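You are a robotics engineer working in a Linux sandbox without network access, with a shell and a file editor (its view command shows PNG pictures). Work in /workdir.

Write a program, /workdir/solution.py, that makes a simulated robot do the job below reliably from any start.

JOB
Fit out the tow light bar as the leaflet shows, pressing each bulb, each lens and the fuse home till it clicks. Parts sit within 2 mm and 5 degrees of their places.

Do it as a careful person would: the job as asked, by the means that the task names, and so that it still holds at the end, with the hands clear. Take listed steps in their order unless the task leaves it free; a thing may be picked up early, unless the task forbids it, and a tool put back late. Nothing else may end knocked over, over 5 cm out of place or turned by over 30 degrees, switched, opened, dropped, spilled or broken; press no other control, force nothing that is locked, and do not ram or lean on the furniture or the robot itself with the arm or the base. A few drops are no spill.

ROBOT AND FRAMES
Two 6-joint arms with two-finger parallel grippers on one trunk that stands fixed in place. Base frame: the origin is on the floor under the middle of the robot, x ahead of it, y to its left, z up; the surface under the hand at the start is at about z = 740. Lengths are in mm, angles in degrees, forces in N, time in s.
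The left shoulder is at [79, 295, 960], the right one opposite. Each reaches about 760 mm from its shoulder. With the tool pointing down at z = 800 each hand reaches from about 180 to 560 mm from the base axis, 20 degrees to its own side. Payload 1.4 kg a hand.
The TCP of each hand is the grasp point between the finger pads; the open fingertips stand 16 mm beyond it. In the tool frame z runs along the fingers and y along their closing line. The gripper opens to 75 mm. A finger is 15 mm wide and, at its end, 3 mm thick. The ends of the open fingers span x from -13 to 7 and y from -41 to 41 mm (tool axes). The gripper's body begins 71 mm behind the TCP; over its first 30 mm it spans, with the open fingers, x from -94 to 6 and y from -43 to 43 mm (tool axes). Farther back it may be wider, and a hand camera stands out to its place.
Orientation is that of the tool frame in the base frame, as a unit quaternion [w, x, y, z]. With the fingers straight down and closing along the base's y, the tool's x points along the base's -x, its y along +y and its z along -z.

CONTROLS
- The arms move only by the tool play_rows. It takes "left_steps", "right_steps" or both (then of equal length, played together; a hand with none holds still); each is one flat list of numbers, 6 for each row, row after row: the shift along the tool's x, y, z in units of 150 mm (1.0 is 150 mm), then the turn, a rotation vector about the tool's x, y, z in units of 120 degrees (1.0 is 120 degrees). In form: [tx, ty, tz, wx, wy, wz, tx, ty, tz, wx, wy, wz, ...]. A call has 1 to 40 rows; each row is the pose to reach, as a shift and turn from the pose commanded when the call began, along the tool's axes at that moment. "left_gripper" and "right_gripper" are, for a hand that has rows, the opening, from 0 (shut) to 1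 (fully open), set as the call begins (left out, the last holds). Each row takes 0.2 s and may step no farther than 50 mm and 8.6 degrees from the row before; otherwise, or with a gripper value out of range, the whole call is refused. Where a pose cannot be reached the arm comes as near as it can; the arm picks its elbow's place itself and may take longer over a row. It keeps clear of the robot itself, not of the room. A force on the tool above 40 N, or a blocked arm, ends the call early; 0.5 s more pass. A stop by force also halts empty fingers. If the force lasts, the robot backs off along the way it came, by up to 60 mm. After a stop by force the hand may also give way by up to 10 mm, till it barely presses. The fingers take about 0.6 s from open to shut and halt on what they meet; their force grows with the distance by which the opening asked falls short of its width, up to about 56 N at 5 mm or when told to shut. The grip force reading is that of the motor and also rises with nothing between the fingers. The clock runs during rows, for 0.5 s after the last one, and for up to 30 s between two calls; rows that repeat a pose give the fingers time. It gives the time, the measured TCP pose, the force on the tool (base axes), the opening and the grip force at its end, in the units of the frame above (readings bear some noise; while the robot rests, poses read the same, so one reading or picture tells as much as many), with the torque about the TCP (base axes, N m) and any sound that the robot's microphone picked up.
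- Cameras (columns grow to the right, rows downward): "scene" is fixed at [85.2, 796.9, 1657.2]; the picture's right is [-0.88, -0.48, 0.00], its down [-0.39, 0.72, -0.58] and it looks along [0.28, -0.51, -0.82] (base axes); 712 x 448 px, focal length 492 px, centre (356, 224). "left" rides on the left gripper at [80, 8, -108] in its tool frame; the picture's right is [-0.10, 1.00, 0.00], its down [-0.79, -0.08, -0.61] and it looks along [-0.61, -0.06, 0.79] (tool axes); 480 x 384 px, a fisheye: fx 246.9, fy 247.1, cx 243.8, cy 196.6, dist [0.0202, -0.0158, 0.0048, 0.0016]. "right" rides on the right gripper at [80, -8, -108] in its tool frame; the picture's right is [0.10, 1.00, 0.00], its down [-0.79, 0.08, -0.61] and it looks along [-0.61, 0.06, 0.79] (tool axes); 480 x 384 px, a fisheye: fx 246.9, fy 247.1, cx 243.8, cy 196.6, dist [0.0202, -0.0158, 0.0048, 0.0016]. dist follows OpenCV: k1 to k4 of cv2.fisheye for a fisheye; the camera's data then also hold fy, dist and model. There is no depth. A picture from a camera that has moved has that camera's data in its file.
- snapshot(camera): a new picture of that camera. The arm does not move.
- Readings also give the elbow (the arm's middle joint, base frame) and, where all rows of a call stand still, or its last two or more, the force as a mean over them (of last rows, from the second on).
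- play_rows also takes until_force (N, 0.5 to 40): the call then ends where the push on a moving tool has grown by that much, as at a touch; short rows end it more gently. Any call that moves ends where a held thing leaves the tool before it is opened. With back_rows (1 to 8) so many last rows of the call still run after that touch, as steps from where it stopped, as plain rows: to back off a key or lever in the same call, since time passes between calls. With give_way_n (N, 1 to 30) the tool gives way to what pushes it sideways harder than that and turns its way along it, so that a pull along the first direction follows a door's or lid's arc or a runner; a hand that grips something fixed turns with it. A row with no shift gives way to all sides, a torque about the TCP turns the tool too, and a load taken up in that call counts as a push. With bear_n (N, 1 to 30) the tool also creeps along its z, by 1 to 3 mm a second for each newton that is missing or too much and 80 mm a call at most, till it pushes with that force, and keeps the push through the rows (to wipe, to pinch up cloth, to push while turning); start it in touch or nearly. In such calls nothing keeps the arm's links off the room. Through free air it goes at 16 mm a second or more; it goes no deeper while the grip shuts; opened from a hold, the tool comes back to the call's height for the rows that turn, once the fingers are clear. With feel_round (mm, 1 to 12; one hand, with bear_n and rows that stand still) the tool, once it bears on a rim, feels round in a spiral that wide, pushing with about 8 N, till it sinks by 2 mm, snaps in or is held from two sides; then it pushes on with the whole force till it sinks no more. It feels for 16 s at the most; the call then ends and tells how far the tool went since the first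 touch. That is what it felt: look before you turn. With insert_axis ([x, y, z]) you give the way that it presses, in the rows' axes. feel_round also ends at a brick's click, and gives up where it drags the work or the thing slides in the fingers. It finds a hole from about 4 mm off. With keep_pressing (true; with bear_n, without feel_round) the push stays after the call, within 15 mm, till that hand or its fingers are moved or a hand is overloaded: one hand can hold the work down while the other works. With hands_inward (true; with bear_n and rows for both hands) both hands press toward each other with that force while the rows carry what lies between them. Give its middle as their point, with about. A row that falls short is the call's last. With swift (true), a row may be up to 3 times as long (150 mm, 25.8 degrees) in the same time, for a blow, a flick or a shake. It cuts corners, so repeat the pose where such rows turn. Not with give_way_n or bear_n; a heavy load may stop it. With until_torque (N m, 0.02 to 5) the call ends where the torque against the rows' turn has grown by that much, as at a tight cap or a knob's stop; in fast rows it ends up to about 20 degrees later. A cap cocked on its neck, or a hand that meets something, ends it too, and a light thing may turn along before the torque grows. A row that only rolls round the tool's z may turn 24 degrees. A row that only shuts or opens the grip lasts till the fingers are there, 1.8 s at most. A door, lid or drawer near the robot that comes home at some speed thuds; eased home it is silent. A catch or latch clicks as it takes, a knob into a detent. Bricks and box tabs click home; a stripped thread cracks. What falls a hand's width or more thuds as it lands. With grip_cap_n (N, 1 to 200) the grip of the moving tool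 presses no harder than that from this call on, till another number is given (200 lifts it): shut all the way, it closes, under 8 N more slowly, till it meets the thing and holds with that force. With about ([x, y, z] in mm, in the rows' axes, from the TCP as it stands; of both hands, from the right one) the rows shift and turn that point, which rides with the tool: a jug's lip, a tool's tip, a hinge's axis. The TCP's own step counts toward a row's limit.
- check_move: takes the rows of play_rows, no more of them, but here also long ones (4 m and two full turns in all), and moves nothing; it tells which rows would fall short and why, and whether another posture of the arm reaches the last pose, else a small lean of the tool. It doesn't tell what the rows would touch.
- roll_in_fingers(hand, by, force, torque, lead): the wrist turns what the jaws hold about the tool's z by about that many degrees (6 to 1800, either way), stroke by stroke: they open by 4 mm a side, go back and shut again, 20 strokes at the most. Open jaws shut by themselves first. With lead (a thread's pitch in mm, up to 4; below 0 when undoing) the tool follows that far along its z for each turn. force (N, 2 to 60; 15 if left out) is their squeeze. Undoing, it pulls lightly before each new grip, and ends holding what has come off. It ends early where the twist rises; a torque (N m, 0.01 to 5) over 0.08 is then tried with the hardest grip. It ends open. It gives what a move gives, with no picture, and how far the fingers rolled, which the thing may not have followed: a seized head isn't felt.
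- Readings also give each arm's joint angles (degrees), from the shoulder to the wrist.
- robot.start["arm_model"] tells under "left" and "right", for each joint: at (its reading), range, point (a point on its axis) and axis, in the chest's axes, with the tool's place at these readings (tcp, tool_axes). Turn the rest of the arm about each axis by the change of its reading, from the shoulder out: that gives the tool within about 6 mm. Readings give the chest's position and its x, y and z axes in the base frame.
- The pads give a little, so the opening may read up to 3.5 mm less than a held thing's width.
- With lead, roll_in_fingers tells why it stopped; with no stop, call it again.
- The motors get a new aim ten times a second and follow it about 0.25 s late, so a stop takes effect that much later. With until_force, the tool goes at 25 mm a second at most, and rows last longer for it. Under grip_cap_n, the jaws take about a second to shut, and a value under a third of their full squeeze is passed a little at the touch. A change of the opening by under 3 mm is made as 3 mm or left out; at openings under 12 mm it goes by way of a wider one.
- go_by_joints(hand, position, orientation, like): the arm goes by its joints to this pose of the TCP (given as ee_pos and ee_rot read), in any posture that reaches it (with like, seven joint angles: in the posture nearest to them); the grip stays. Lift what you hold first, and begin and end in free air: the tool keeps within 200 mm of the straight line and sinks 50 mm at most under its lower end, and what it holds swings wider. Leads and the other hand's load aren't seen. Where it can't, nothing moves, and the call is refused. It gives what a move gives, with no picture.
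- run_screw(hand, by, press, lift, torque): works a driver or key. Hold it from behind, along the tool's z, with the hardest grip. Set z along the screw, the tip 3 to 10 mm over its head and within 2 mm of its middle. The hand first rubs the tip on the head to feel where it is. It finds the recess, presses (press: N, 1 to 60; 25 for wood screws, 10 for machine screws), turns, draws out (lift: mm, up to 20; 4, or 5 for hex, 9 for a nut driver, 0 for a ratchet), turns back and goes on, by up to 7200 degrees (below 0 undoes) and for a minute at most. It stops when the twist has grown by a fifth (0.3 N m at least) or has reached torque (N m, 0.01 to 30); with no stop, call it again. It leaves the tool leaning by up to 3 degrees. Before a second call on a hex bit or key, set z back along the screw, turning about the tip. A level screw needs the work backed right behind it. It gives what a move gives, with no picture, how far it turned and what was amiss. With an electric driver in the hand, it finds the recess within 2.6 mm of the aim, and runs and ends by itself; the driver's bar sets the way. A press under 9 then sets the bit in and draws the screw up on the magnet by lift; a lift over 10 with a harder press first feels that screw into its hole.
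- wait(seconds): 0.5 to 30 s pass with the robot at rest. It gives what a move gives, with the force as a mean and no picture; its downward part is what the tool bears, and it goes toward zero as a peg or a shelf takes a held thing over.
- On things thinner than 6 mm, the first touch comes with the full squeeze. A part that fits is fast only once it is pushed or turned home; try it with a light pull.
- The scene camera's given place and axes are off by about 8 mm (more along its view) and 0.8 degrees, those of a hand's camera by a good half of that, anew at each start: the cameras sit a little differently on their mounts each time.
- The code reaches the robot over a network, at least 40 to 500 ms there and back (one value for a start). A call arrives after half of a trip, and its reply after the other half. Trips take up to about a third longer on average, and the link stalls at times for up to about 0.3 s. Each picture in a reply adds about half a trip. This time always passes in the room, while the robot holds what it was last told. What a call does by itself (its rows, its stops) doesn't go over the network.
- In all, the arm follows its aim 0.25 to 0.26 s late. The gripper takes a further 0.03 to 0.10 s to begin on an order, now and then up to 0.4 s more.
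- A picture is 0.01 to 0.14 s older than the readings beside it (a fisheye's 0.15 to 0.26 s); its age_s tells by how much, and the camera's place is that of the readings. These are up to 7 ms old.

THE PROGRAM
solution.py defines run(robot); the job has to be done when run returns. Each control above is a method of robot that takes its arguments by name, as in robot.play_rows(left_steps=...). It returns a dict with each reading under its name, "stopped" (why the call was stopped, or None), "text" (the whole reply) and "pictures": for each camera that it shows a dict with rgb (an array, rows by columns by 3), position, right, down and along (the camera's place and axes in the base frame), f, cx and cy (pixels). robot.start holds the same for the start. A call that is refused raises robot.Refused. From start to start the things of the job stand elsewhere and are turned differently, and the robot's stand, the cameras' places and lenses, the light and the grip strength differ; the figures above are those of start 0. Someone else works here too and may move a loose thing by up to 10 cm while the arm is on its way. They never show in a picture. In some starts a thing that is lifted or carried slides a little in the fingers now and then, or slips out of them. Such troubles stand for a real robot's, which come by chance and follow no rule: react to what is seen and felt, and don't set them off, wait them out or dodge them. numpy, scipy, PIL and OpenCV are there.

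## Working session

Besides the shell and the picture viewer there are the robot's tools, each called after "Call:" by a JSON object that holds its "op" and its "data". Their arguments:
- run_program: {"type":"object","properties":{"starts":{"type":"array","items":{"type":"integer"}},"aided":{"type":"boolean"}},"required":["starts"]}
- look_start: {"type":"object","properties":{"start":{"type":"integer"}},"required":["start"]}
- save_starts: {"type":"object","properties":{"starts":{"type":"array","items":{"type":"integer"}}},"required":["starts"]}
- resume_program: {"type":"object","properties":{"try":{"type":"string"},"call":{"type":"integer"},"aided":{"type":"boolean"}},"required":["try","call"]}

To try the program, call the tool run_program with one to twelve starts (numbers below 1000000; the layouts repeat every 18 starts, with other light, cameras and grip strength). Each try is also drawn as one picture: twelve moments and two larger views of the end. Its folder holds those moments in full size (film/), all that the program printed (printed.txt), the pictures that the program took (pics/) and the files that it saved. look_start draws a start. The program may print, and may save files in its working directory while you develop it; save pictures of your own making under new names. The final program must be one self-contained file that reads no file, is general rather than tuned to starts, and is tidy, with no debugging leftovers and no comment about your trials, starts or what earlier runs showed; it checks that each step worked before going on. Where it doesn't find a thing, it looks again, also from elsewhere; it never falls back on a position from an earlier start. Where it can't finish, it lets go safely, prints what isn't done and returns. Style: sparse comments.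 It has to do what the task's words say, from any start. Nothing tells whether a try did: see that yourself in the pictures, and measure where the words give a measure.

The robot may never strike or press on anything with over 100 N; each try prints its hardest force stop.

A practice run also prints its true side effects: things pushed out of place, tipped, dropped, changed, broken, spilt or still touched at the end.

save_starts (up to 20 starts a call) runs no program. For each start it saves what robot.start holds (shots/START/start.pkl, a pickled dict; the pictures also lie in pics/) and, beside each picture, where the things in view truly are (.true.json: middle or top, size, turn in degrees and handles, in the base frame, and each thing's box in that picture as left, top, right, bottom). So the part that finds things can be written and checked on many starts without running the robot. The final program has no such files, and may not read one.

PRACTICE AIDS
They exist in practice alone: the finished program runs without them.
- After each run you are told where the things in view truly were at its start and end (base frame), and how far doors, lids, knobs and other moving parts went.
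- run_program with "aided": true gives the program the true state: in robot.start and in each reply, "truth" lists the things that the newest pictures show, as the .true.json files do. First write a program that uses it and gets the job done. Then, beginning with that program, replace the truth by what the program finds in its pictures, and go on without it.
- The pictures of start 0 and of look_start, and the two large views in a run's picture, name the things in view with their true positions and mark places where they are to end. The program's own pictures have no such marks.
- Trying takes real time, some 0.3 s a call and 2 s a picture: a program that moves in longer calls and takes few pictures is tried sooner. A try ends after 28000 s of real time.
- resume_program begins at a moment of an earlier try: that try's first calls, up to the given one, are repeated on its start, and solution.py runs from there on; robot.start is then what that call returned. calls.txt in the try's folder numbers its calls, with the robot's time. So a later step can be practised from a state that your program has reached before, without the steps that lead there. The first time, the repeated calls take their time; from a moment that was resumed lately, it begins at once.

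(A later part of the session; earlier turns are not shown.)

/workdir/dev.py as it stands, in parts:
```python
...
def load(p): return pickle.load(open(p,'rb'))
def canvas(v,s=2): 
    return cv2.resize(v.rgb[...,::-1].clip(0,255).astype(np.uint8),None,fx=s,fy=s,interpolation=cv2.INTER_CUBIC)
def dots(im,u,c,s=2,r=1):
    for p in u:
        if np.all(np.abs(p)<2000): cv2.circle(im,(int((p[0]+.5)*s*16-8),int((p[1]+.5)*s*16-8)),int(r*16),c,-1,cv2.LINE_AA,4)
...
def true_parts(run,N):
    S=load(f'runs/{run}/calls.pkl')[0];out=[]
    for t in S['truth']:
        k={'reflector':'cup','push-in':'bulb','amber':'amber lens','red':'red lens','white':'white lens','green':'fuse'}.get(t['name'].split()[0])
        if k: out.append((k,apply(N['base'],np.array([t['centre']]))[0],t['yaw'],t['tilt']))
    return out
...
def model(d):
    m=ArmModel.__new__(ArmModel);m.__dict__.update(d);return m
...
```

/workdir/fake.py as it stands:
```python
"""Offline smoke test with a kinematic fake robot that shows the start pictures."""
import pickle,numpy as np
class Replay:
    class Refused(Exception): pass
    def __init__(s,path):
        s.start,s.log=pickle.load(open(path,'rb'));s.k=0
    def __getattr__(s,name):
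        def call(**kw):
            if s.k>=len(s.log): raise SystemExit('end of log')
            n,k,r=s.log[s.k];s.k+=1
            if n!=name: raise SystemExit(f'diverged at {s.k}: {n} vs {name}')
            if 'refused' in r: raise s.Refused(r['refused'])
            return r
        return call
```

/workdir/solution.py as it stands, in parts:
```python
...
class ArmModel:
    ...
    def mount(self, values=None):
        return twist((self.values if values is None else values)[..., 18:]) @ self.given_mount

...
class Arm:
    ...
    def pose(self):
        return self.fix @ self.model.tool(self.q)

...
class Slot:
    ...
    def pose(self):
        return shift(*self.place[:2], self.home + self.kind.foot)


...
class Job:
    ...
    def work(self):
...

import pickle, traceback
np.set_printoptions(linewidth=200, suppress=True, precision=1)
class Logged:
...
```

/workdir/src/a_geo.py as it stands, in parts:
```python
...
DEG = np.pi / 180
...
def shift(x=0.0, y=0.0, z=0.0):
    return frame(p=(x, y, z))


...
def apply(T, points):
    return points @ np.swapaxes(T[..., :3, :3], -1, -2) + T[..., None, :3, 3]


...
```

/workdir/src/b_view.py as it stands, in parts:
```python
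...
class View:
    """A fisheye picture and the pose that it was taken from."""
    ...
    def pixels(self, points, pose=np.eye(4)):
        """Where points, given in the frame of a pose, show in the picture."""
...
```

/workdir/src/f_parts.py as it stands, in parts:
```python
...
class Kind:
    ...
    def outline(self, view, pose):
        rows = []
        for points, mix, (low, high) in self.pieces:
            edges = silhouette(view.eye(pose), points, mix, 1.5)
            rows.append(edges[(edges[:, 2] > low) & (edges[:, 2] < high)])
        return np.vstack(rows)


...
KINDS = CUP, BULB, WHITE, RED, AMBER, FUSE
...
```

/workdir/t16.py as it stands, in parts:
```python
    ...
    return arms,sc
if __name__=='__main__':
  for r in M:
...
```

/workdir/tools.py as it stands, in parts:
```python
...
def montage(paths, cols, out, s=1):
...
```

```bash
cd /workdir; cut -c1-190 runs/016_start3/log.txt | awk '{print}' | head -330
```

```text
5 sight left 167 0.74 157 [-52.7 -30.9 7.1]
7 sight left 242 0.67 204 [-0.7 9.2 -9.1]
10 sight left 152 0.75 76 [15.0 1.7 26.7]
12 sight left 302 0.77 216 [-2.9 6.4 -13.2]
14 sight left 241 0.73 234 [0.8 -1.4 1.2]
16 sight left 301 0.76 235 [-1.0 -1.9 -1.1]
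18 sight left 198 0.68 203 [1.2 -2.1 1.5]
20 sight left 269 0.79 225 [0.6 2.5 -1.3]
22 bar 218 0.71 [-0.3 -0.7 0.1]
24 bar 0 0.00 [0.0 0.0 0.0]
26 bar 109 0.69 [0.8 1.0 -1.4]
28 bar 183 0.84 [0.5 0.8 -1.1]
30 bar 0 0.00 [0.0 0.0 0.0]
33 bar 56 0.62 [-0.2 -0.8 1.1]
35 bar 0 0.00 [0.0 0.0 0.0]
39 sight right 338 0.75 250 [-12.8 10.4 -4.8]
42 sight right 191 0.71 123 [1.6 -7.1 3.1]
44 sight right 341 0.69 212 [1.1 1.6 0.8]
46 sight right 183 0.64 146 [4.0 0.3 -0.6]
49 sight right 173 0.67 148 [0.7 0.9 1.3]
51 sight right 206 0.70 135 [1.8 2.7 2.2]
53 sight right 146 0.73 114 [-0.9 2.5 -1.7]
55 bar 8 0.80 [1.0 -1.4 -0.2]
57 bar 20 0.91 [-0.2 0.5 0.1]
59 bar 121 0.67 [0.4 1.5 0.8]
61 bar 0 0.00 [0.0 0.0 0.0]
63 bar 11 0.92 [0.6 0.0 0.3]
66 bar 13 0.76 [0.2 0.2 0.2]
68 bar 232 0.70 [-1.6 0.6 0.6]
68 MOVE cup [-92.1 439.2 14.9] left 4.50 cup 5 8.00
71 bar 2 1.00 [0.4 -0.0 0.5]
71 take [3.4 -0.8 -0.2] 3.10
74 at [0.1 0.1 -0.3]
75 width 41.60
77 held 20 0.25 33 [-2.6 -0.1 -1.1] [0.1 2.7 -0.0]
81 bar 291 0.66 [0.1 -1.0 0.6]
81 held 33 0.43 35 [-0.0 -0.4 0.0] [-0.4 -0.2 0.0]
87 touch [0.0 0.0 0.0] [0.1 -0.6 2.7] [0.5 0.9 -4.2] [0.5 0.9 -4.2] [0.0 0.4 -0.4]
88 end [0.1 0.5 43.3]
90 MOVE cup [69.4 -147.1 14.8] right 5.55 cup 3 16.00
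94 bar 150 0.58 [1.6 -0.1 0.5]
94 take [-0.5 1.3 -0.8] 2.30
101 at [-2.8 -1.3 -3.2]
101 TROUBLE the fingers do not get round the cup
106 bar 206 0.68 [0.2 0.4 0.9]
108 bar 78 0.58 [-0.1 0.4 0.3]
110 bar 119 0.53 [0.2 0.0 -0.1]
110 MOVE cup [78.0 212.0 14.6] left 5.57 cup 4 16.00
115 bar 57 0.54 [0.8 1.0 0.2]
115 take [1.6 3.9 -1.1] 4.21
125 at [0.2 -0.6 0.4]
126 width 41.60
128 held 5 0.07 25 [-3.2 -0.0 -1.8] [0.4 -0.5 -0.0]
132 bar 282 0.61 [1.0 1.4 0.2]
132 held 20 0.27 15 [0.3 -0.4 0.4] [0.4 1.2 -0.1]
137 touch [0.0 0.0 0.0] [-0.4 0.4 2.7] [1.0 -1.1 -1.9] [1.0 -1.1 -1.9] [-1.2 1.3 3.7]
144 touch [-1.0 0.5 0.0] [-1.0 0.1 3.3] [0.2 0.2 -5.2] [0.2 0.2 -5.2] [-0.2 -0.3 -0.4]
145 end [0.3 -0.3 43.1]
147 MOVE cup [98.3 -350.6 13.8] right 5.76 cup 3 16.00
151 bar 11 1.00 [2.4 0.2 -0.3]
151 take [2.6 -2.9 -0.6] 4.14
156 at [-0.1 0.2 0.4]
157 width 42.60
159 held 48 0.63 48 [2.1 -0.1 1.6] [0.5 1.0 -0.1]
163 bar 173 0.58 [0.6 -0.7 -0.0]
163 held 40 0.53 38 [-0.0 0.0 0.1] [0.1 0.1 -0.0]
169 touch [0.0 0.0 0.0] [-0.3 -0.2 3.6] [2.9 2.2 1.4] [2.9 2.2 1.4] [0.5 0.5 1.9]
176 touch [0.0 0.0 0.0] [-1.2 -0.3 1.0] [-0.3 -0.1 -2.3] [-0.3 -0.1 -2.3] [0.3 -0.4 -0.1]
182 touch [1.5 0.5 0.0] [1.8 0.6 3.0] [4.0 3.5 -2.3] [4.0 3.5 -2.3] [0.9 0.7 3.2]
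189 touch [1.5 0.5 0.0] [1.8 0.8 0.1] [1.7 1.5 -1.1] [1.7 1.5 -1.1] [0.4 0.7 0.8]
196 touch [-2.0 -1.0 0.0] [-2.4 -1.0 5.0] [1.3 -0.0 -2.9] [1.3 -0.0 -2.9] [-1.1 -1.0 0.5]
203 touch [-2.0 -1.0 0.0] [-0.7 -0.2 3.6] [-0.2 -0.9 2.3] [-0.2 -0.9 2.3] [-1.0 -0.6 2.9]
210 touch [-2.5 -1.0 0.0] [-2.0 -0.5 3.6] [-1.6 0.3 2.6] [-1.6 0.3 2.6] [0.1 0.1 4.9]
217 touch [-2.5 -1.5 0.0] [-2.4 -1.3 3.8] [-1.0 1.1 -1.7] [-1.0 1.1 -1.7] [1.5 0.6 0.7]
224 touch [-2.5 -1.5 0.0] [-2.0 -1.4 2.8] [-2.4 -0.9 1.8] [-2.4 -0.9 1.8] [-0.2 -0.4 3.2]
230 touch [-1.5 -2.5 0.0] [-1.6 -2.4 3.2] [-2.2 -3.1 -0.1] [-2.2 -3.1 -0.1] [-0.8 -0.1 4.5]
231 TROUBLE cup 3 does not go in
235 bar 77 0.56 [-0.3 1.0 -0.4]
243 bar 79 0.61 [0.5 -0.2 -0.2]
243 MOVE cup [-255.0 102.0 14.7] right 3.94 cup 1 0.00
245 bar 88 0.70 [-1.2 0.5 -0.2]
245 take [0.0 0.0 0.0] 1.06
256 at [-0.5 -1.0 -1.2]
257 width 41.60
259 held 9 0.11 31 [-3.3 0.6 3.1] [-0.6 5.4 0.0]
263 bar 107 0.51 [-0.0 1.2 0.4]
263 held 27 0.33 35 [-0.2 -0.1 -0.0] [0.0 -0.6 0.0]
269 touch [0.0 0.0 0.0] [-0.7 -0.3 1.5] [2.0 0.1 -3.4] [2.0 0.1 -3.4] [-0.3 0.3 -0.3]
274 touch [-0.5 0.5 0.0] [-0.5 0.7 3.4] [1.4 1.2 -3.3] [1.4 1.2 -3.3] [-0.8 -0.6 0.6]
281 touch [-0.5 0.0 0.0] [0.9 0.2 3.8] [-0.7 0.4 -3.9] [-0.7 0.4 -3.9] [-1.2 0.4 1.3]
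288 touch [0.5 -1.5 0.0] [1.6 -2.0 3.4] [1.5 -1.4 -5.5] [1.5 -1.4 -5.5] [0.0 0.1 0.4]
289 end [1.4 -2.6 42.9]
291 MOVE cup [71.9 384.2 14.4] left 6.69 cup 3 24.00
294 bar 1 1.00 [-0.1 0.0 -0.0]
294 take [0.3 0.1 -0.8] 4.26
302 at [-0.7 0.1 -1.4]
303 width 41.90
305 held 20 0.29 42 [1.8 -0.2 2.0] [0.3 0.0 -0.1]
309 bar 189 0.56 [0.4 0.3 0.3]
309 held 22 0.31 24 [0.0 0.0 0.0] [-0.1 0.0 0.0]
315 touch [0.0 0.0 0.0] [-0.6 -0.5 1.3] [0.2 0.1 -1.6] [0.2 0.1 -1.6] [-0.2 0.0 -1.1]
322 touch [-1.5 1.0 0.0] [-0.9 -0.2 5.1] [0.2 0.1 -3.3] [0.2 0.1 -3.3] [-0.8 0.4 -1.0]
328 touch [-2.0 1.0 0.0] [-2.0 0.4 3.3] [-0.9 -0.4 -3.9] [-0.9 -0.4 -3.9] [0.5 0.3 -0.4]
335 touch [2.0 -1.5 0.0] [2.9 -3.3 5.8] [2.8 -1.3 -1.9] [2.8 -1.3 -1.9] [-0.9 0.7 0.8]
339 touch [-2.0 1.5 0.0] [-2.1 1.7 3.4] [-0.1 0.3 1.5] [-0.1 0.3 1.5] [0.3 0.1 0.7]
345 touch [-2.0 1.5 0.0] [-1.5 1.4 3.0] [-0.0 0.6 -3.1] [-0.0 0.6 -3.1] [0.8 0.0 -0.2]
352 touch [-2.5 1.5 0.0] [-1.4 0.7 5.6] [-2.5 1.4 -0.6] [-2.5 1.4 -0.6] [-0.2 -0.9 3.5]
357 touch [1.0 -2.0 0.0] [0.5 -2.2 3.4] [0.9 -0.9 -1.6] [0.9 -0.9 -1.6] [-0.3 0.0 3.7]
362 touch [-1.0 2.5 0.0] [-1.3 2.2 3.5] [1.0 1.0 -1.2] [1.0 1.0 -1.2] [-0.7 -1.3 0.6]
369 touch [1.5 -2.5 0.0] [1.8 -2.4 2.5] [2.9 -2.9 -0.9] [2.9 -2.9 -0.9] [-0.4 0.2 4.0]
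370 TROUBLE cup 3 does not go in
374 bar 95 0.54 [0.7 0.1 -0.1]
382 bar 95 0.53 [-0.4 -0.3 -0.1]
382 MOVE cup [-196.6 201.2 13.1] right 6.12 cup 3 20.00
386 bar 76 0.63 [-0.2 -0.3 -0.5]
386 take [0.5 -0.2 0.4] 3.99
391 at [0.1 -0.3 -0.6]
392 width 42.60
394 held 48 0.66 51 [-1.9 0.0 -1.5] [-0.4 -0.9 0.1]
398 bar 164 0.51 [-0.6 0.8 -0.3]
398 held 21 0.29 19 [0.2 0.4 0.3] [-0.7 1.2 0.2]
402 touch [0.0 0.0 0.0] [0.0 -0.4 2.9] [2.8 2.7 1.2] [2.8 2.7 1.2] [0.8 -0.3 -0.1]
409 touch [0.0 0.0 0.0] [0.5 0.1 4.1] [1.6 0.4 -1.7] [1.6 0.4 -1.7] [-0.9 0.3 1.8]
416 touch [-0.5 -0.5 0.0] [0.2 -0.5 4.2] [0.2 0.3 -6.1] [0.2 0.3 -6.1] [0.6 0.0 -0.1]
417 end [0.1 0.6 43.8]
419 MOVE cup [70.6 -149.2 14.3] right 8.76 cup 2 20.00
421 bar 130 0.55 [0.2 0.7 0.1]
421 take [-1.4 3.3 -0.8] 3.15
431 at [0.9 0.7 -0.3]
432 width 41.90
434 held 31 0.42 31 [-0.0 -0.3 0.1] [-0.1 0.6 0.1]
438 bar 240 0.60 [0.6 -1.2 -0.2]
438 held 16 0.22 18 [0.1 -0.1 0.2] [-0.0 0.4 0.0]
444 touch [0.0 0.0 0.0] [0.2 -0.4 2.5] [1.0 0.7 -0.1] [1.0 0.7 -0.1] [-0.3 -0.3 2.6]
451 touch [-1.0 -0.5 0.0] [1.3 -0.7 3.7] [0.4 0.6 -0.9] [0.4 0.6 -0.9] [-1.1 0.0 2.3]
455 touch [-1.5 -0.5 0.0] [-0.9 -0.7 3.4] [0.7 -0.3 -0.2] [0.7 -0.3 -0.2] [-0.7 0.0 0.6]
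461 touch [-2.0 -0.5 0.0] [-2.5 -0.1 3.4] [0.2 0.3 -0.8] [0.2 0.3 -0.8] [-0.6 0.3 1.7]
468 touch [-2.0 -0.5 0.0] [-2.4 -0.3 2.3] [-0.1 -0.1 -4.5] [-0.1 -0.1 -4.5] [0.5 -0.1 0.1]
469 end [-0.6 -0.8 42.8]
471 MOVE bulb [-218.4 -104.2 11.6] right 1.40 bulb 5 56.00
473 bar 102 0.69 [0.4 0.4 0.6]
473 take [1.1 -0.4 -0.1] 2.57
479 at [0.6 -0.1 -0.3]
480 width 23.80
482 held 24 0.31 28 [-0.0 0.1 0.1] [-0.1 -0.0 0.1]
486 bar 45 0.46 [-1.9 0.5 -0.6]
486 held 17 0.22 15 [-0.2 -1.3 0.0] [0.1 -0.0 -0.2]
491 touch [0.0 0.0 0.0] [-0.5 -0.1 2.6] [0.6 1.1 -0.8] [-1.1 -0.0 -9.7] [3.0 2.6 0.4]
493 press 6.00 [-2.0 0.1 40.7] [1.3 0.9 5.4] 0
494 press 9.00 [-2.0 0.2 38.7] [1.3 -0.6 9.4] 0
495 press 12.00 [-3.6 -0.7 36.1] [0.2 0.5 11.5] 0
496 press 15.00 [-4.8 -0.3 34.4] [-0.3 -1.5 14.8] 0
497 press 18.00 [-5.6 -1.5 31.4] [-0.8 -0.5 17.7] 0
498 press 21.00 [-6.5 -2.7 27.9] [-2.2 -2.3 21.7] 1
501 end [-0.0 0.3 42.4]
503 MOVE bulb [-217.9 1.5 10.6] right 2.27 bulb 3 60.00
505 bar 75 0.69 [-0.4 -1.6 -0.8]
505 take [0.5 0.0 0.4] 2.73
513 at [0.8 0.5 0.5]
514 width 24.10
516 held 27 0.36 33 [-0.2 0.5 -0.6] [-0.3 -0.1 0.6]
520 bar 93 0.43 [-0.3 -1.1 -1.1]
520 held 6 0.08 18 [-1.5 0.1 4.3] [-0.5 6.4 0.8]
527 touch [0.0 0.0 0.0] [-0.1 -0.1 1.8] [3.2 1.1 0.4] [1.9 2.1 -1.5] [0.8 0.5 2.8]
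535 touch [0.0 0.0 0.0] [-0.3 -0.5 1.8] [3.0 2.6 -0.3] [1.4 3.9 -3.6] [3.5 1.2 1.7]
542 touch [0.0 0.0 0.0] [-0.1 -0.2 2.7] [3.4 2.9 -1.7] [1.8 3.2 -6.0] [3.4 1.3 0.8]
544 press 6.00 [1.6 3.6 42.1] [3.1 2.3 2.8] 0
545 press 9.00 [0.7 3.3 40.0] [3.9 3.1 6.2] 0
546 press 12.00 [-0.8 3.7 37.7] [3.5 2.4 9.4] 0
547 press 15.00 [-2.4 2.8 33.5] [3.3 1.7 13.5] 0
548 press 18.00 [-2.1 1.3 30.7] [-2.7 -1.0 20.8] 0
549 press 21.00 [-2.8 2.9 26.6] [-0.7 -0.6 20.9] 1
551 end [5.0 5.9 42.5]
553 MOVE bulb [-150.5 295.7 12.0] left 2.25 bulb 1 56.00
558 bar 43 0.54 [-1.2 -0.1 -1.1]
558 take [-2.4 -1.6 -0.2] 2.88
567 at [0.0 -0.2 -0.5]
568 width 24.10
570 held 23 0.30 24 [0.0 -0.0 -0.1] [-0.2 -0.1 0.2]
574 bar 76 0.54 [0.2 -0.1 0.4]
574 held 11 0.14 12 [-0.6 -0.4 -0.3] [0.0 0.1 -0.1]
578 touch [0.0 0.0 0.0] [0.6 0.0 2.9] [0.5 1.3 -5.7] [0.5 1.3 -5.7] [-2.3 2.3 -0.4]
580 press 6.00 [-1.1 1.8 41.5] [-0.5 -1.4 5.2] 0
581 press 9.00 [-1.3 2.0 39.6] [-0.5 0.1 9.2] 0
582 press 12.00 [-3.1 2.6 37.3] [-0.3 -0.3 12.1] 0
583 press 15.00 [-2.7 3.4 35.5] [-1.1 1.2 16.2] 0
584 press 18.00 [-4.4 5.0 31.5] [-3.4 3.9 19.7] 1
586 end [-0.9 0.3 42.8]
588 MOVE bulb [-172.3 -170.3 11.8] right 9.63 [-235.0 120.0 12.5] 4.00
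592 bar 101 0.65 [0.0 -0.1 -0.3]
592 take [-0.0 1.1 0.0] 3.30
599 at [-0.0 0.3 0.4]
600 width 24.10
604 bar 23 0.64 [0.3 -0.4 -0.1]
610 bar 25 0.86 [0.1 0.1 0.4]
610 MOVE bulb [-239.1 118.2 12.6] left 1.40 bulb 2 56.00
615 bar 78 0.59 [-0.7 1.4 -0.5]
615 take [0.4 -0.6 -0.2] 3.43
621 at [-0.1 0.4 0.0]
622 width 24.10
624 held 29 0.38 28 [-1.2 -0.1 -0.0] [-0.1 -0.1 0.1]
628 bar 84 0.43 [0.2 0.8 -0.2]
628 held 15 0.19 19 [-0.3 -0.3 -0.0] [0.1 0.2 -0.1]
632 touch [0.0 0.0 0.0] [-0.3 0.2 2.6] [0.2 -0.5 -7.2] [0.2 -0.5 -7.2] [-0.7 0.1 0.0]
634 press 6.00 [-0.2 0.1 41.9] [0.1 -0.3 5.3] 0
635 press 9.00 [-0.8 0.7 40.2] [-0.2 -0.1 8.7] 0
636 press 12.00 [-1.9 1.5 38.2] [-0.8 0.5 12.4] 0
637 press 15.00 [-2.3 2.0 36.9] [-1.7 1.5 15.7] 0
638 press 18.00 [-3.9 3.5 33.8] [-1.7 0.6 18.3] 0
639 press 21.00 [-4.9 4.4 30.9] [-2.1 1.8 23.2] 1
641 end [-0.6 -1.4 42.3]
643 MOVE bulb [71.4 328.9 12.7] left 9.77 [-235.0 -80.0 12.5] 20.00
645 bar 9 0.56 [-0.7 -0.3 0.2]
645 take [1.7 -1.6 0.1] 3.41
649 at [0.2 0.0 -0.1]
650 width 24.10
655 bar 90 0.67 [-0.3 -0.4 0.4]
662 bar 92 0.68 [1.0 0.3 0.1]
662 MOVE bulb [-234.7 -80.6 12.3] right 1.58 bulb 4 52.00
667 bar 168 0.65 [0.4 0.3 0.1]
667 take [-1.3 -1.3 -0.2] 2.78
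672 at [-0.1 -0.2 -0.3]
673 width 23.80
675 held 18 0.23 25 [-0.6 -0.3 -0.3] [0.1 -0.1 -0.1]
679 bar 67 0.50 [-0.1 -0.6 -0.7]
679 held 13 0.17 14 [-0.0 -0.0 0.1] [0.0 -0.1 -0.1]
686 touch [0.0 0.0 0.0] [0.7 0.3 3.2] [0.7 1.5 -1.4] [-1.1 0.9 -7.6] [1.8 1.5 1.0]
688 press 6.00 [-2.3 1.6 41.6] [0.9 0.8 4.2] 0
689 press 9.00 [-2.8 1.3 39.7] [-0.2 -0.8 9.3] 0
690 press 12.00 [-3.3 0.1 36.2] [1.2 0.8 9.2] 1
692 end [-0.6 2.2 42.5]
694 MOVE white lens [80.8 -520.4 16.3] right 3.07 white lens 3 24.00
697 bar 0 0.00 [0.0 0.0 0.0]
697 take [-0.7 0.2 -0.3] 3.96
702 at [0.6 -0.2 -0.2]
703 width 49.80
705 held 57 0.45 55 [1.2 0.1 0.5] [0.1 0.2 -0.0]
709 bar 126 0.56 [0.3 -0.5 -0.3]
709 held 37 0.29 39 [0.1 -0.1 -0.2] [0.1 0.7 -0.1]
718 touch [0.0 0.0 0.0] [0.4 -0.3 3.1] [1.5 0.9 -0.2] [0.4 0.3 -0.9] [0.4 0.4 4.6]
726 touch [-0.5 -0.5 0.0] [-0.8 -0.5 2.2] [0.0 1.0 -0.4] [-1.0 0.9 -0.7] [0.9 0.7 4.0]
730 touch [-1.0 -1.0 0.0] [-1.7 -0.9 3.0] [0.3 0.7 0.3] [-3.0 -0.6 -10.5] [1.3 -0.7 -0.5]
732 press 6.00 [-2.2 0.3 39.2] [1.2 0.8 4.8] 0
733 press 9.00 [-2.5 0.3 38.3] [1.4 0.1 9.2] 0
734 press 12.00 [-2.7 -0.6 36.9] [0.0 -0.3 11.4] 0
735 press 15.00 [-3.6 0.8 35.1] [0.4 -1.3 14.3] 1
736 end [-1.1 1.3 39.6]
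738 MOVE red lens [-310.7 216.8 17.2] left 7.71 red lens 4 28.00
741 TROUBLE left arm: left hand out of reach, approached as far as the arm can: row 17 (row 17: the arm would meet the robot's body; short by 6.0 mm and 2.0 degrees)
746 bar 117 0.71 [-0.0 -0.5 -0.5]
748 bar 140 0.64 [0.1 1.2 -0.5]
750 bar 31 0.70 [0.1 0.2 -0.7]
750 MOVE red lens [-311.0 216.8 17.0] left 10.10 red lens 4 28.00
751 TROUBLE left arm: left hand out of reach, approached as far as the arm can: row 6 (row 6: the arm would meet the robot's body; short by 6.0 mm and 3.0 degrees)
756 bar 57 0.71 [-0.5 -1.1 0.1]
758 bar 110 0.70 [0.2 0.6 -0.8]
760 bar 58 0.72 [-0.5 -0.3 -0.8]
760 MOVE red lens [-312.0 216.7 15.9] left 12.39 red lens 4 28.00
761 TROUBLE left arm: left hand out of reach, approached as far as the arm can: row 7 (row 7: the arm would meet the robot's body; short by 5.0 mm and 2.0 degrees)
```

View /workdir/runs/016_start3/film.png

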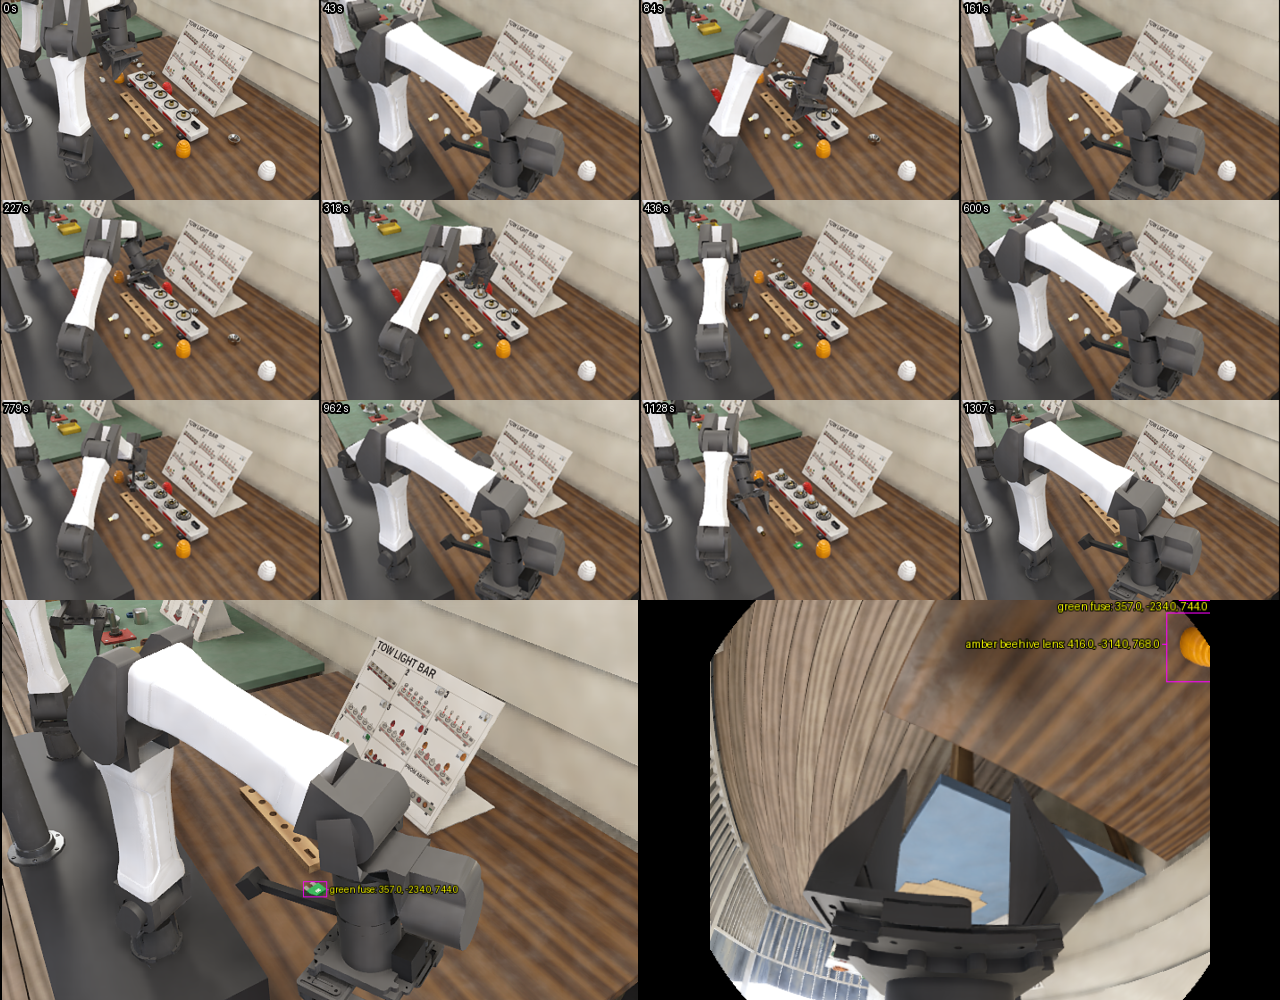

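```bash
cd /workdir; ls -la --time-style=full-iso runs/016_start3 | head -20; ls -la --time-style=full-iso solution.py; ls runs/016_start3/pics | wc -l; du -sh runs; df -h . | tail -1; sed -n 1,5p runs/016_start3/calls.txt | cut -c1-200; python - <<'E'
import pickle
S,L=pickle.load(open('runs/016_start3/calls.pkl','rb'))
print(S['truth'][:2])
for k in (79,80): 
    n,kw,r=L[k];print(n,[k for k in r], r.get('truth'))
print(L[740][2]['text'])
E
```

```text
total 55160
drwxr-xr-x  4 agent agent     4096 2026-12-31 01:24:28.397700732 +0000 .
drwxr-xr-x 25 agent agent     4096 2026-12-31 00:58:03.245642796 +0000 ..
-rw-r--r--  1 agent agent 54604059 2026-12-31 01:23:52.045699403 +0000 calls.pkl
-rw-r--r--  1 agent agent    16745 1970-01-01 00:00:00.000000000 +0000 calls.txt
drwxr-xr-x  2 agent agent     4096 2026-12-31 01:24:28.141700723 +0000 film
-rw-r--r--  1 agent agent  1737449 1970-01-01 00:00:00.000000000 +0000 film.png
-rw-r--r--  1 agent agent    12265 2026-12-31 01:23:52.052257473 +0000 log.txt
-rw-r--r--  1 agent agent        5 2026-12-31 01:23:52.052339443 +0000 notes.pkl
drwxr-xr-x  2 agent agent    12288 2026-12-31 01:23:40.468360413 +0000 pics
-rw-r--r--  1 agent agent      798 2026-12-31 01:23:48.985699292 +0000 printed.txt
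-rw-r--r--  1 agent agent    68373 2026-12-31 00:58:03.251986949 +0000 solution.py
-rw-r--r-- 1 agent agent 68373 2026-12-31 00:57:31.035897419 +0000 solution.py
184
806M	runs
/dev/vda        252G  2.5G   79G   3% /
1 5.2 s play_rows
2 6.7 s play_rows
3 9.1 s play_rows
4 9.2 s snapshot
5 9.5 s snapshot
[{'name': 'reflector cup', 'centre': [422.0, 424.0, 748.0], 'size': [43.0, 43.0, 17.0], 'yaw': -14.0, 'tilt': 0, 'foot_top_z': [740.0, 757.0]}, {'name': 'reflector cup', 'centre': [583.0, 368.0, 748.0], 'size': [43.0, 43.0, 17.0], 'yaw': -35.0, 'tilt': 0, 'foot_top_z': [740.0, 757.0]}]
play_rows ['stopped', 'text', 't', 'left_ee_pos', 'left_ee_rot', 'left_ft_force', 'left_torque', 'left_grip_width', 'left_grasp_force', 'left_joint angles', 'left_elbow', 'right_ee_pos', 'right_ee_rot', 'right_ft_force', 'right_torque', 'right_grip_width', 'right_grasp_force', 'right_joint angles', 'right_elbow', "left joints allow a turn about the tool's z of", 'chest position', 'chest axes', 'truth', 'pictures'] [{'name': 'reflector cup', 'centre': [508.0, 156.0, 823.0], 'size': [43.0, 43.0, 17.0], 'yaw': -59.0, 'tilt': 2, 'foot_top_z': [813.0, 833.0]}, {'name': 'reflector cup', 'centre': [583.0, 368.0, 748.0], 'size': [43.0, 43.0, 17.0], 'yaw': -35.0, 'tilt': 0, 'foot_top_z': [740.0, 757.0]}, {'name': 'reflector cup', 'centre': [581.0, -160.0, 748.0], 'size': [43.0, 43.0, 17.0], 'yaw': 175.0, 'tilt': 0, 'foot_top_z': [740.0, 757.0]}, {'name': 'reflector cup', 'centre': [589.0, 199.0, 748.0], 'size': [43.0, 43.0, 17.0], 'yaw': -44.0, 'tilt': 0, 'foot_top_z': [740.0, 757.0]}, {'name': 'reflector cup', 'centre': [610.0, -367.0, 748.0], 'size': [43.0, 43.0, 17.0], 'yaw': -135.0, 'tilt': 0, 'foot_top_z': [740.0, 757.0]}, {'name': 'push-in bulb', 'centre': [592.0, 315.0, 751.0], 'size': [25.0,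 25.0, 46.0], 'yaw': 85.0, 'tilt': 79, 'foot_top_z': [730.0, 772.0]}, {'name': 'amber beehive lens', 'centre': [416.0, -314.0, 768.0], 'size': [51.0, 51.0, 57.0], 'yaw': 61.0, 'tilt': 0, 'foot_top_z': [740.0, 797.0]}, {'name': 'push-in bulb', 'centre': [359.0, 287.0, 751.0], 'size': [25.0, 25.0, 46.0], 'yaw': 128.0, 'tilt': 79, 'foot_top_z': [733.0, 769.0]}, {'name': 'push-in bulb', 'centre': [284.0, -14.0, 751.0], 'size': [25.0, 25.0, 46.0], 'yaw': -179.0, 'tilt': 79, 'foot_top_z': [735.0, 768.0]}, {'name': 'white beehive lens', 'centre': [590.0, -535.0, 768.0], 'size': [51.0, 51.0, 57.0], 'yaw': 160.0, 'tilt': 0, 'foot_top_z': [740.0, 797.0]}, {'name': 'push-in bulb', 'centre': [346.0, -185.0, 751.0], 'size': [25.0, 25.0, 46.0], 'yaw': -2.0, 'tilt': 79, 'foot_top_z': [735.0, 768.0]}, {'name': 'red beehive lens', 'centre': [574.0, 32.0, 768.0], 'size': [51.0, 51.0, 57.0], 'yaw': 65.0, 'tilt': 0, 'foot_top_z': [740.0, 797.0]}, {'name': 'push-in bulb', 'centre': [288.0, -126.0, 751.0], 'size': [25.0, 25.0, 46.0], 'yaw': -125.0, 'tilt': 79, 'foot_top_z': [735.0, 768.0]}, {'name': 'amber beehive lens', 'centre': [433.0, 246.0, 768.0], 'size': [51.0, 51.0, 57.0], 'yaw': 137.0, 'tilt': 0, 'foot_top_z': [740.0, 797.0]}, {'name': 'green fuse', 'centre': [357.0, -234.0, 744.0], 'size': [29.0, 9.0, 34.0], 'yaw': 11.0, 'tilt': 90, 'foot_top_z': [740.0, 749.0]}, {'name': 'bulb block', 'centre': [393.0, -37.0, 749.0], 'size': [305.0, 40.0, 19.0], 'yaw': -90.0, 'tilt': 0, 'foot_top_z': [740.0, 759.0]}]
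snapshot ['stopped', 'text', 'taken', 'truth', 'pictures'] [{'name': 'reflector cup', 'centre': [508.0, 156.0, 823.0], 'size': [43.0, 43.0, 17.0], 'yaw': -59.0, 'tilt': 2, 'foot_top_z': [813.0, 833.0]}, {'name': 'reflector cup', 'centre': [583.0, 368.0, 748.0], 'size': [43.0, 43.0, 17.0], 'yaw': -35.0, 'tilt': 0, 'foot_top_z': [740.0, 757.0]}, {'name': 'reflector cup', 'centre': [581.0, -160.0, 748.0], 'size': [43.0, 43.0, 17.0], 'yaw': 175.0, 'tilt': 0, 'foot_top_z': [740.0, 757.0]}, {'name': 'reflector cup', 'centre': [589.0, 199.0, 748.0], 'size': [43.0, 43.0, 17.0], 'yaw': -44.0, 'tilt': 0, 'foot_top_z': [740.0, 757.0]}, {'name': 'reflector cup', 'centre': [610.0, -367.0, 748.0], 'size': [43.0, 43.0, 17.0], 'yaw': -135.0, 'tilt': 0, 'foot_top_z': [740.0, 757.0]}, {'name': 'push-in bulb', 'centre': [592.0, 315.0, 751.0], 'size': [25.0, 25.0, 46.0], 'yaw': 85.0, 'tilt': 79, 'foot_top_z': [730.0, 772.0]}, {'name': 'amber beehive lens', 'centre': [416.0, -314.0, 768.0], 'size': [51.0, 51.0, 57.0], 'yaw': 61.0, 'tilt': 0, 'foot_top_z': [740.0, 797.0]}, {'name': 'push-in bulb', 'centre': [359.0, 287.0, 751.0], 'size': [25.0, 25.0, 46.0], 'yaw': 128.0, 'tilt': 79, 'foot_top_z': [733.0, 769.0]}, {'name': 'push-in bulb', 'centre': [284.0, -14.0, 751.0], 'size': [25.0, 25.0, 46.0], 'yaw': -179.0, 'tilt': 79, 'foot_top_z': [735.0, 768.0]}, {'name': 'white beehive lens', 'centre': [590.0, -535.0, 768.0], 'size': [51.0, 51.0, 57.0], 'yaw': 160.0, 'tilt': 0, 'foot_top_z': [740.0, 797.0]}, {'name': 'push-in bulb', 'centre': [346.0, -185.0, 751.0], 'size': [25.0, 25.0, 46.0], 'yaw': -2.0, 'tilt': 79, 'foot_top_z': [735.0, 768.0]}, {'name': 'red beehive lens', 'centre': [574.0, 32.0, 768.0], 'size': [51.0, 51.0, 57.0], 'yaw': 65.0, 'tilt': 0, 'foot_top_z': [740.0, 797.0]}, {'name': 'push-in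 bulb', 'centre': [288.0, -126.0, 751.0], 'size': [25.0, 25.0, 46.0], 'yaw': -125.0, 'tilt': 79, 'foot_top_z': [735.0, 768.0]}, {'name': 'amber beehive lens', 'centre': [433.0, 246.0, 768.0], 'size': [51.0, 51.0, 57.0], 'yaw': 137.0, 'tilt': 0, 'foot_top_z': [740.0, 797.0]}, {'name': 'green fuse', 'centre': [357.0, -234.0, 744.0], 'size': [29.0, 9.0, 34.0], 'yaw': 11.0, 'tilt': 90, 'foot_top_z': [740.0, 749.0]}, {'name': 'bulb block', 'centre': [393.0, -37.0, 749.0], 'size': [305.0, 40.0, 19.0], 'yaw': -90.0, 'tilt': 0, 'foot_top_z': [740.0, 759.0]}]
t: 1259.4
left_ee_pos: [203.2, 202.6, 838.8]
left_ee_rot: [-0.234, 0.352, 0.905, 0.051]
left_ft_force: [1.4, -0.6, -0.6]
left_torque: [-0.02, -0.01, -0.02]
left_grip_width: 74.9
left_grasp_force: 0.0
left_joint angles: [35.3, 25.7, 0.0, 119.4, 62.7, 89.2, -7.4]
left_elbow: [169.8, 222.1, 1198.0]
left hand out of reach, approached as far as the arm can: row 17 (row 17: the arm would meet the robot's body; short by 6.0 mm and 2.0 degrees)
right_ee_pos: [185.9, -568.6, 967.7]
right_ee_rot: [0.074, 0.535, 0.84, -0.047]
right_ft_force: [0.1, 0.3, -0.7]
right_torque: [0.0, -0.04, -0.01]
right_grip_width: 62.0
right_grasp_force: 0.1
right_joint angles: [-64.9, 5.6, 0.0, 100.6, 63.7, 90.0, 0.1]
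right_elbow: [80.1, -341.8, 1223.0]
left joints allow a turn about the tool's z of: [0.0, -90.0]
chest position: [0.0, 0.0, 960.0]
chest axes: [[1.0, 0.0, 0.0], [0.0, 1.0, 0.0], [0.0, 0.0, 1.0]]
```

```bash
cd /workdir; cat > rp.py <<'E'
"""python rp.py RUN: replays a run with its own solution.py and records state at each call -> runs/RUN/states.pkl"""
import sys,pickle,time,copy,numpy as np,os
from fake import Replay
run=sys.argv[1];src=open(f'runs/{run}/solution.py').read()
src=src[:src.index('\nimport pickle, traceback')]
G={'__name__':'sol'};import types;mod=types.ModuleType('sol');sys.modules['sol']=mod;G=mod.__dict__
exec(compile(src,'sol','exec'),G)
R=Replay(f'runs/{run}/calls.pkl');job=G['Job'](R);ST={};T0=[time.process_time()]
class Hook:
    start=R.start;Refused=R.Refused
    def __getattr__(s,name):
        def call(**kw):
            ST[R.k]=dict(cpu=time.process_time()-T0[0],loose=[(p.kind.name,p.pose.copy()) for p in job.scene.loose],
              **{a.side:dict(pose=a.pose,aim=a.aim.copy(),q=a.q,fix=a.fix.copy(),mount=a.model.mount(),base=a.model.base,values=a.model.values.copy(),guess=a.model.guess.copy(),load=a.load and (a.load.kind.name,a.load.pose.copy())) for a in job.arms})
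            T0[0]=time.process_time()
            return getattr(R,name)(**kw)
        return call
for a in job.arms: a.robot=Hook()
try: job.work()
except (SystemExit,G['Trouble']) as e: print(e)
pickle.dump(ST,open(f'runs/{run}/states.pkl','wb'));print('cpu',sum(s['cpu'] for s in ST.values()))
E
time python rp.py 016_start3
```

```text
left arm: left hand out of reach, approached as far as the arm can: row 1 (row 1: the arm would meet the robot's body; short by 3.0 mm and 0.0 degrees)
cpu 55.222309766
real	0m57.885s
user	0m56.662s
sys	0m1.148s
```

```bash
cd /workdir; cat > an9.py <<'E'
from dev import *
run=sys.argv[1];S,L=load(f'runs/{run}/calls.pkl');ST=load(f'runs/{run}/states.pkl')
NAME={'reflector':'cup','push-in':'bulb','amber':'amber lens','red':'red lens','white':'white lens','green':'fuse'}
CZ={'cup':-5.5,'bulb':-7.7,'fuse':-6.3}
B=shift(-510,15,-740)
for k,(n,kw,r) in enumerate(L):
    if n!='snapshot' or k+1 not in ST: continue
    side=kw['camera'];a0=ST[k][side];a=ST[k+1][side]
    T=[(NAME[t['name'].split()[0]],apply(B,np.array([t['centre']]))[0],t['tilt']) for t in r['truth'] if t['name'].split()[0] in NAME]
    if a['load']:
        kind,P=a['load'];out=[]
        for aa in (a0,a):
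            W=aa['pose']@aa['load'][1];c=(W@[0,0,CZ.get(kind,12.5),1])[:3]
            t=min([t for t in T if t[0]==kind],key=lambda t:norm(t[1]-c));out.append(c-t[1])
        print(k+1,side,kind,'est-true before',out[0],'after',out[1],'tilt',round(np.arccos(W[2,2])/DEG,1),t[2],'at',c.round())
E
python an9.py 016_start3
```

```text
77 left cup est-true before [-1.39 -0.37 -0.75] after [0.52 0.61 0.68] tilt 2.8 1 at [-89. 439.  36.]
81 left cup est-true before [ 1.15 -1.25 -0.94] after [ 1.03 -0.62 -1.57] tilt 0.2 2 at [ -1. 170.  81.]
128 left cup est-true before [-1.42  0.43 -2.99] after [ 1.19  0.36 -0.42] tilt 0.6 0 at [ 79. 216.  34.]
132 left cup est-true before [ 1.68  0.69 -0.69] after [ 0.29 -1.11 -1.29] tilt 1.1 0 at [-1. 83. 85.]
159 right cup est-true before [ 1.55 -0.48  1.9 ] after [-0.04 -0.22 -0.26] tilt 1.0 0 at [ 100. -353.   35.]
163 right cup est-true before [-0.6  -1.11  0.18] after [-1.26 -0.49  0.14] tilt 0.8 0 at [-2. -0. 77.]
235 right cup est-true before [-0.78 -1.11  0.81] after [-0.49 -2.1   1.22] tilt 0.6 2 at [-253.   96.   76.]
259 right cup est-true before [ 0.18 -1.66  1.17] after [ 0.98  1.08 -1.92] tilt 6.0 1 at [-255.  102.   32.]
263 right cup est-true before [ 2.24  0.43 -4.86] after [ 2.32 -0.99 -5.16] tilt 1.0 6 at [   0. -171.   84.]
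305 left cup est-true before [0.19 0.28 3.08] after [-0.53 -0.11  0.51] tilt 0.5 0 at [ 71. 384.  36.]
309 left cup est-true before [ 0.33  0.36 -1.03] after [-0.11  0.07 -1.38] tilt 0.1 1 at [-1.  0. 78.]
374 left cup est-true before [ 1.    0.17 -2.63] after [ 0.28  0.02 -2.54] tilt 0.3 3 at [-197.  203.   75.]
394 right cup est-true before [-1.9   0.3  -1.24] after [-1.29  1.51  0.74] tilt 0.5 1 at [-197.  200.   33.]
398 right cup est-true before [ 0.91  1.18 -2.15] after [ 1.11  0.62 -2.14] tilt 0.8 0 at [ 3.  3. 89.]
434 right cup est-true before [-0.69 -0.5  -1.11] after [-0.61 -0.79 -1.18] tilt 1.0 1 at [  66. -147.   32.]
438 right cup est-true before [-0.48 -2.21 -0.8 ] after [-1.09 -1.14 -0.74] tilt 0.2 1 at [  1. -83.  87.]
482 right bulb est-true before [ 0.57  1.15 -1.13] after [ 0.49  1.17 -1.27] tilt 79.3 80 at [-223. -113.   37.]
486 right bulb est-true before [-1.07  1.76 -1.72] after [-0.07  0.92 -1.59] tilt 0.3 1 at [  4. 172.  95.]
516 right bulb est-true before [ 0.79  1.13 -1.46] after [ 1.22  1.7  -0.97] tilt 79.6 80 at [-229.   -2.   34.]
520 right bulb est-true before [ 2.82  0.28 -2.37] after [ 6.1   3.33 -2.06] tilt 6.5 1 at [ 4.  3. 95.]
570 left bulb est-true before [-1.51 -0.77 -0.35] after [-1.49 -0.77 -0.24] tilt 79.0 79 at [-153.  302.   41.]
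574 left bulb est-true before [-0.32  0.76 -0.55] after [-0.73  0.48 -0.23] tilt 0.3 1 at [  -1. -173.   96.]
604 right bulb est-true before [ 0.33 -2.02  0.29] after [ 0.33 -2.02  0.29] tilt 79.1 79 at [-240.  125.   82.]
624 left bulb est-true before [-0.64 -1.75  0.13] after [-0.22 -2.76 -0.3 ] tilt 79.2 80 at [-242.  123.   38.]
628 left bulb est-true before [ 0.34  0.3  -0.93] after [ 0.04 -0.76 -0.52] tilt 0.3 1 at [ -1. -87.  97.]
655 left bulb est-true before [ 0.43  1.69 -0.79] after [ 0.66  2.14 -1.23] tilt 78.5 79 at [-238.  -87.   82.]
675 right bulb est-true before [-0.42  0.58 -0.73] after [-0.15  1.3  -0.72] tilt 79.5 80 at [-237.  -91.   36.]
679 right bulb est-true before [ 1.11  0.03 -1.79] after [ 1.28  0.7  -1.14] tilt 0.5 3 at [ 1. 88. 98.]
705 right white lens est-true before [ 1.4  -1.35 -0.27] after [ 0.7  -0.78 -1.23] tilt 1.4 1 at [  78. -518.   51.]
709 right white lens est-true before [ 0.52 -0.6  -0.9 ] after [ 0.27 -0.18 -0.43] tilt 0.7 1 at [ -4.   3. 140.]
```

```bash
cd /workdir; cat > an10.py <<'E'
from dev import *
run=sys.argv[1];S,L=load(f'runs/{run}/calls.pkl');ST=load(f'runs/{run}/states.pkl');K={k.name:k for k in KINDS}
ims=[]
for k in map(int,sys.argv[2:]):
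    n,kw,r=L[k-1];side=kw['camera'];a=ST[k][side];kind,P=a['load']
    v=View(r['pictures'][side],a['mount']);im=canvas(v,4)
    u=v.pixels(K[kind].outline(v,P)[:,:3],P);dots(im,u[::2],(0,255,0),4,1.2)
    c=(v.pixels(P[None,:3,3])[0]*4).astype(int);im=im[c[1]-200:c[1]+200,c[0]-200:c[0]+200].copy();cv2.putText(im,str(k),(4,16),0,.6,(0,255,255));ims.append(im)
montage(ims,4,'v/a.png')
E
python an10.py 016_start3 77 81 128 132 259 263 398 438 486 520 574 679
```

```text
(no output)
```

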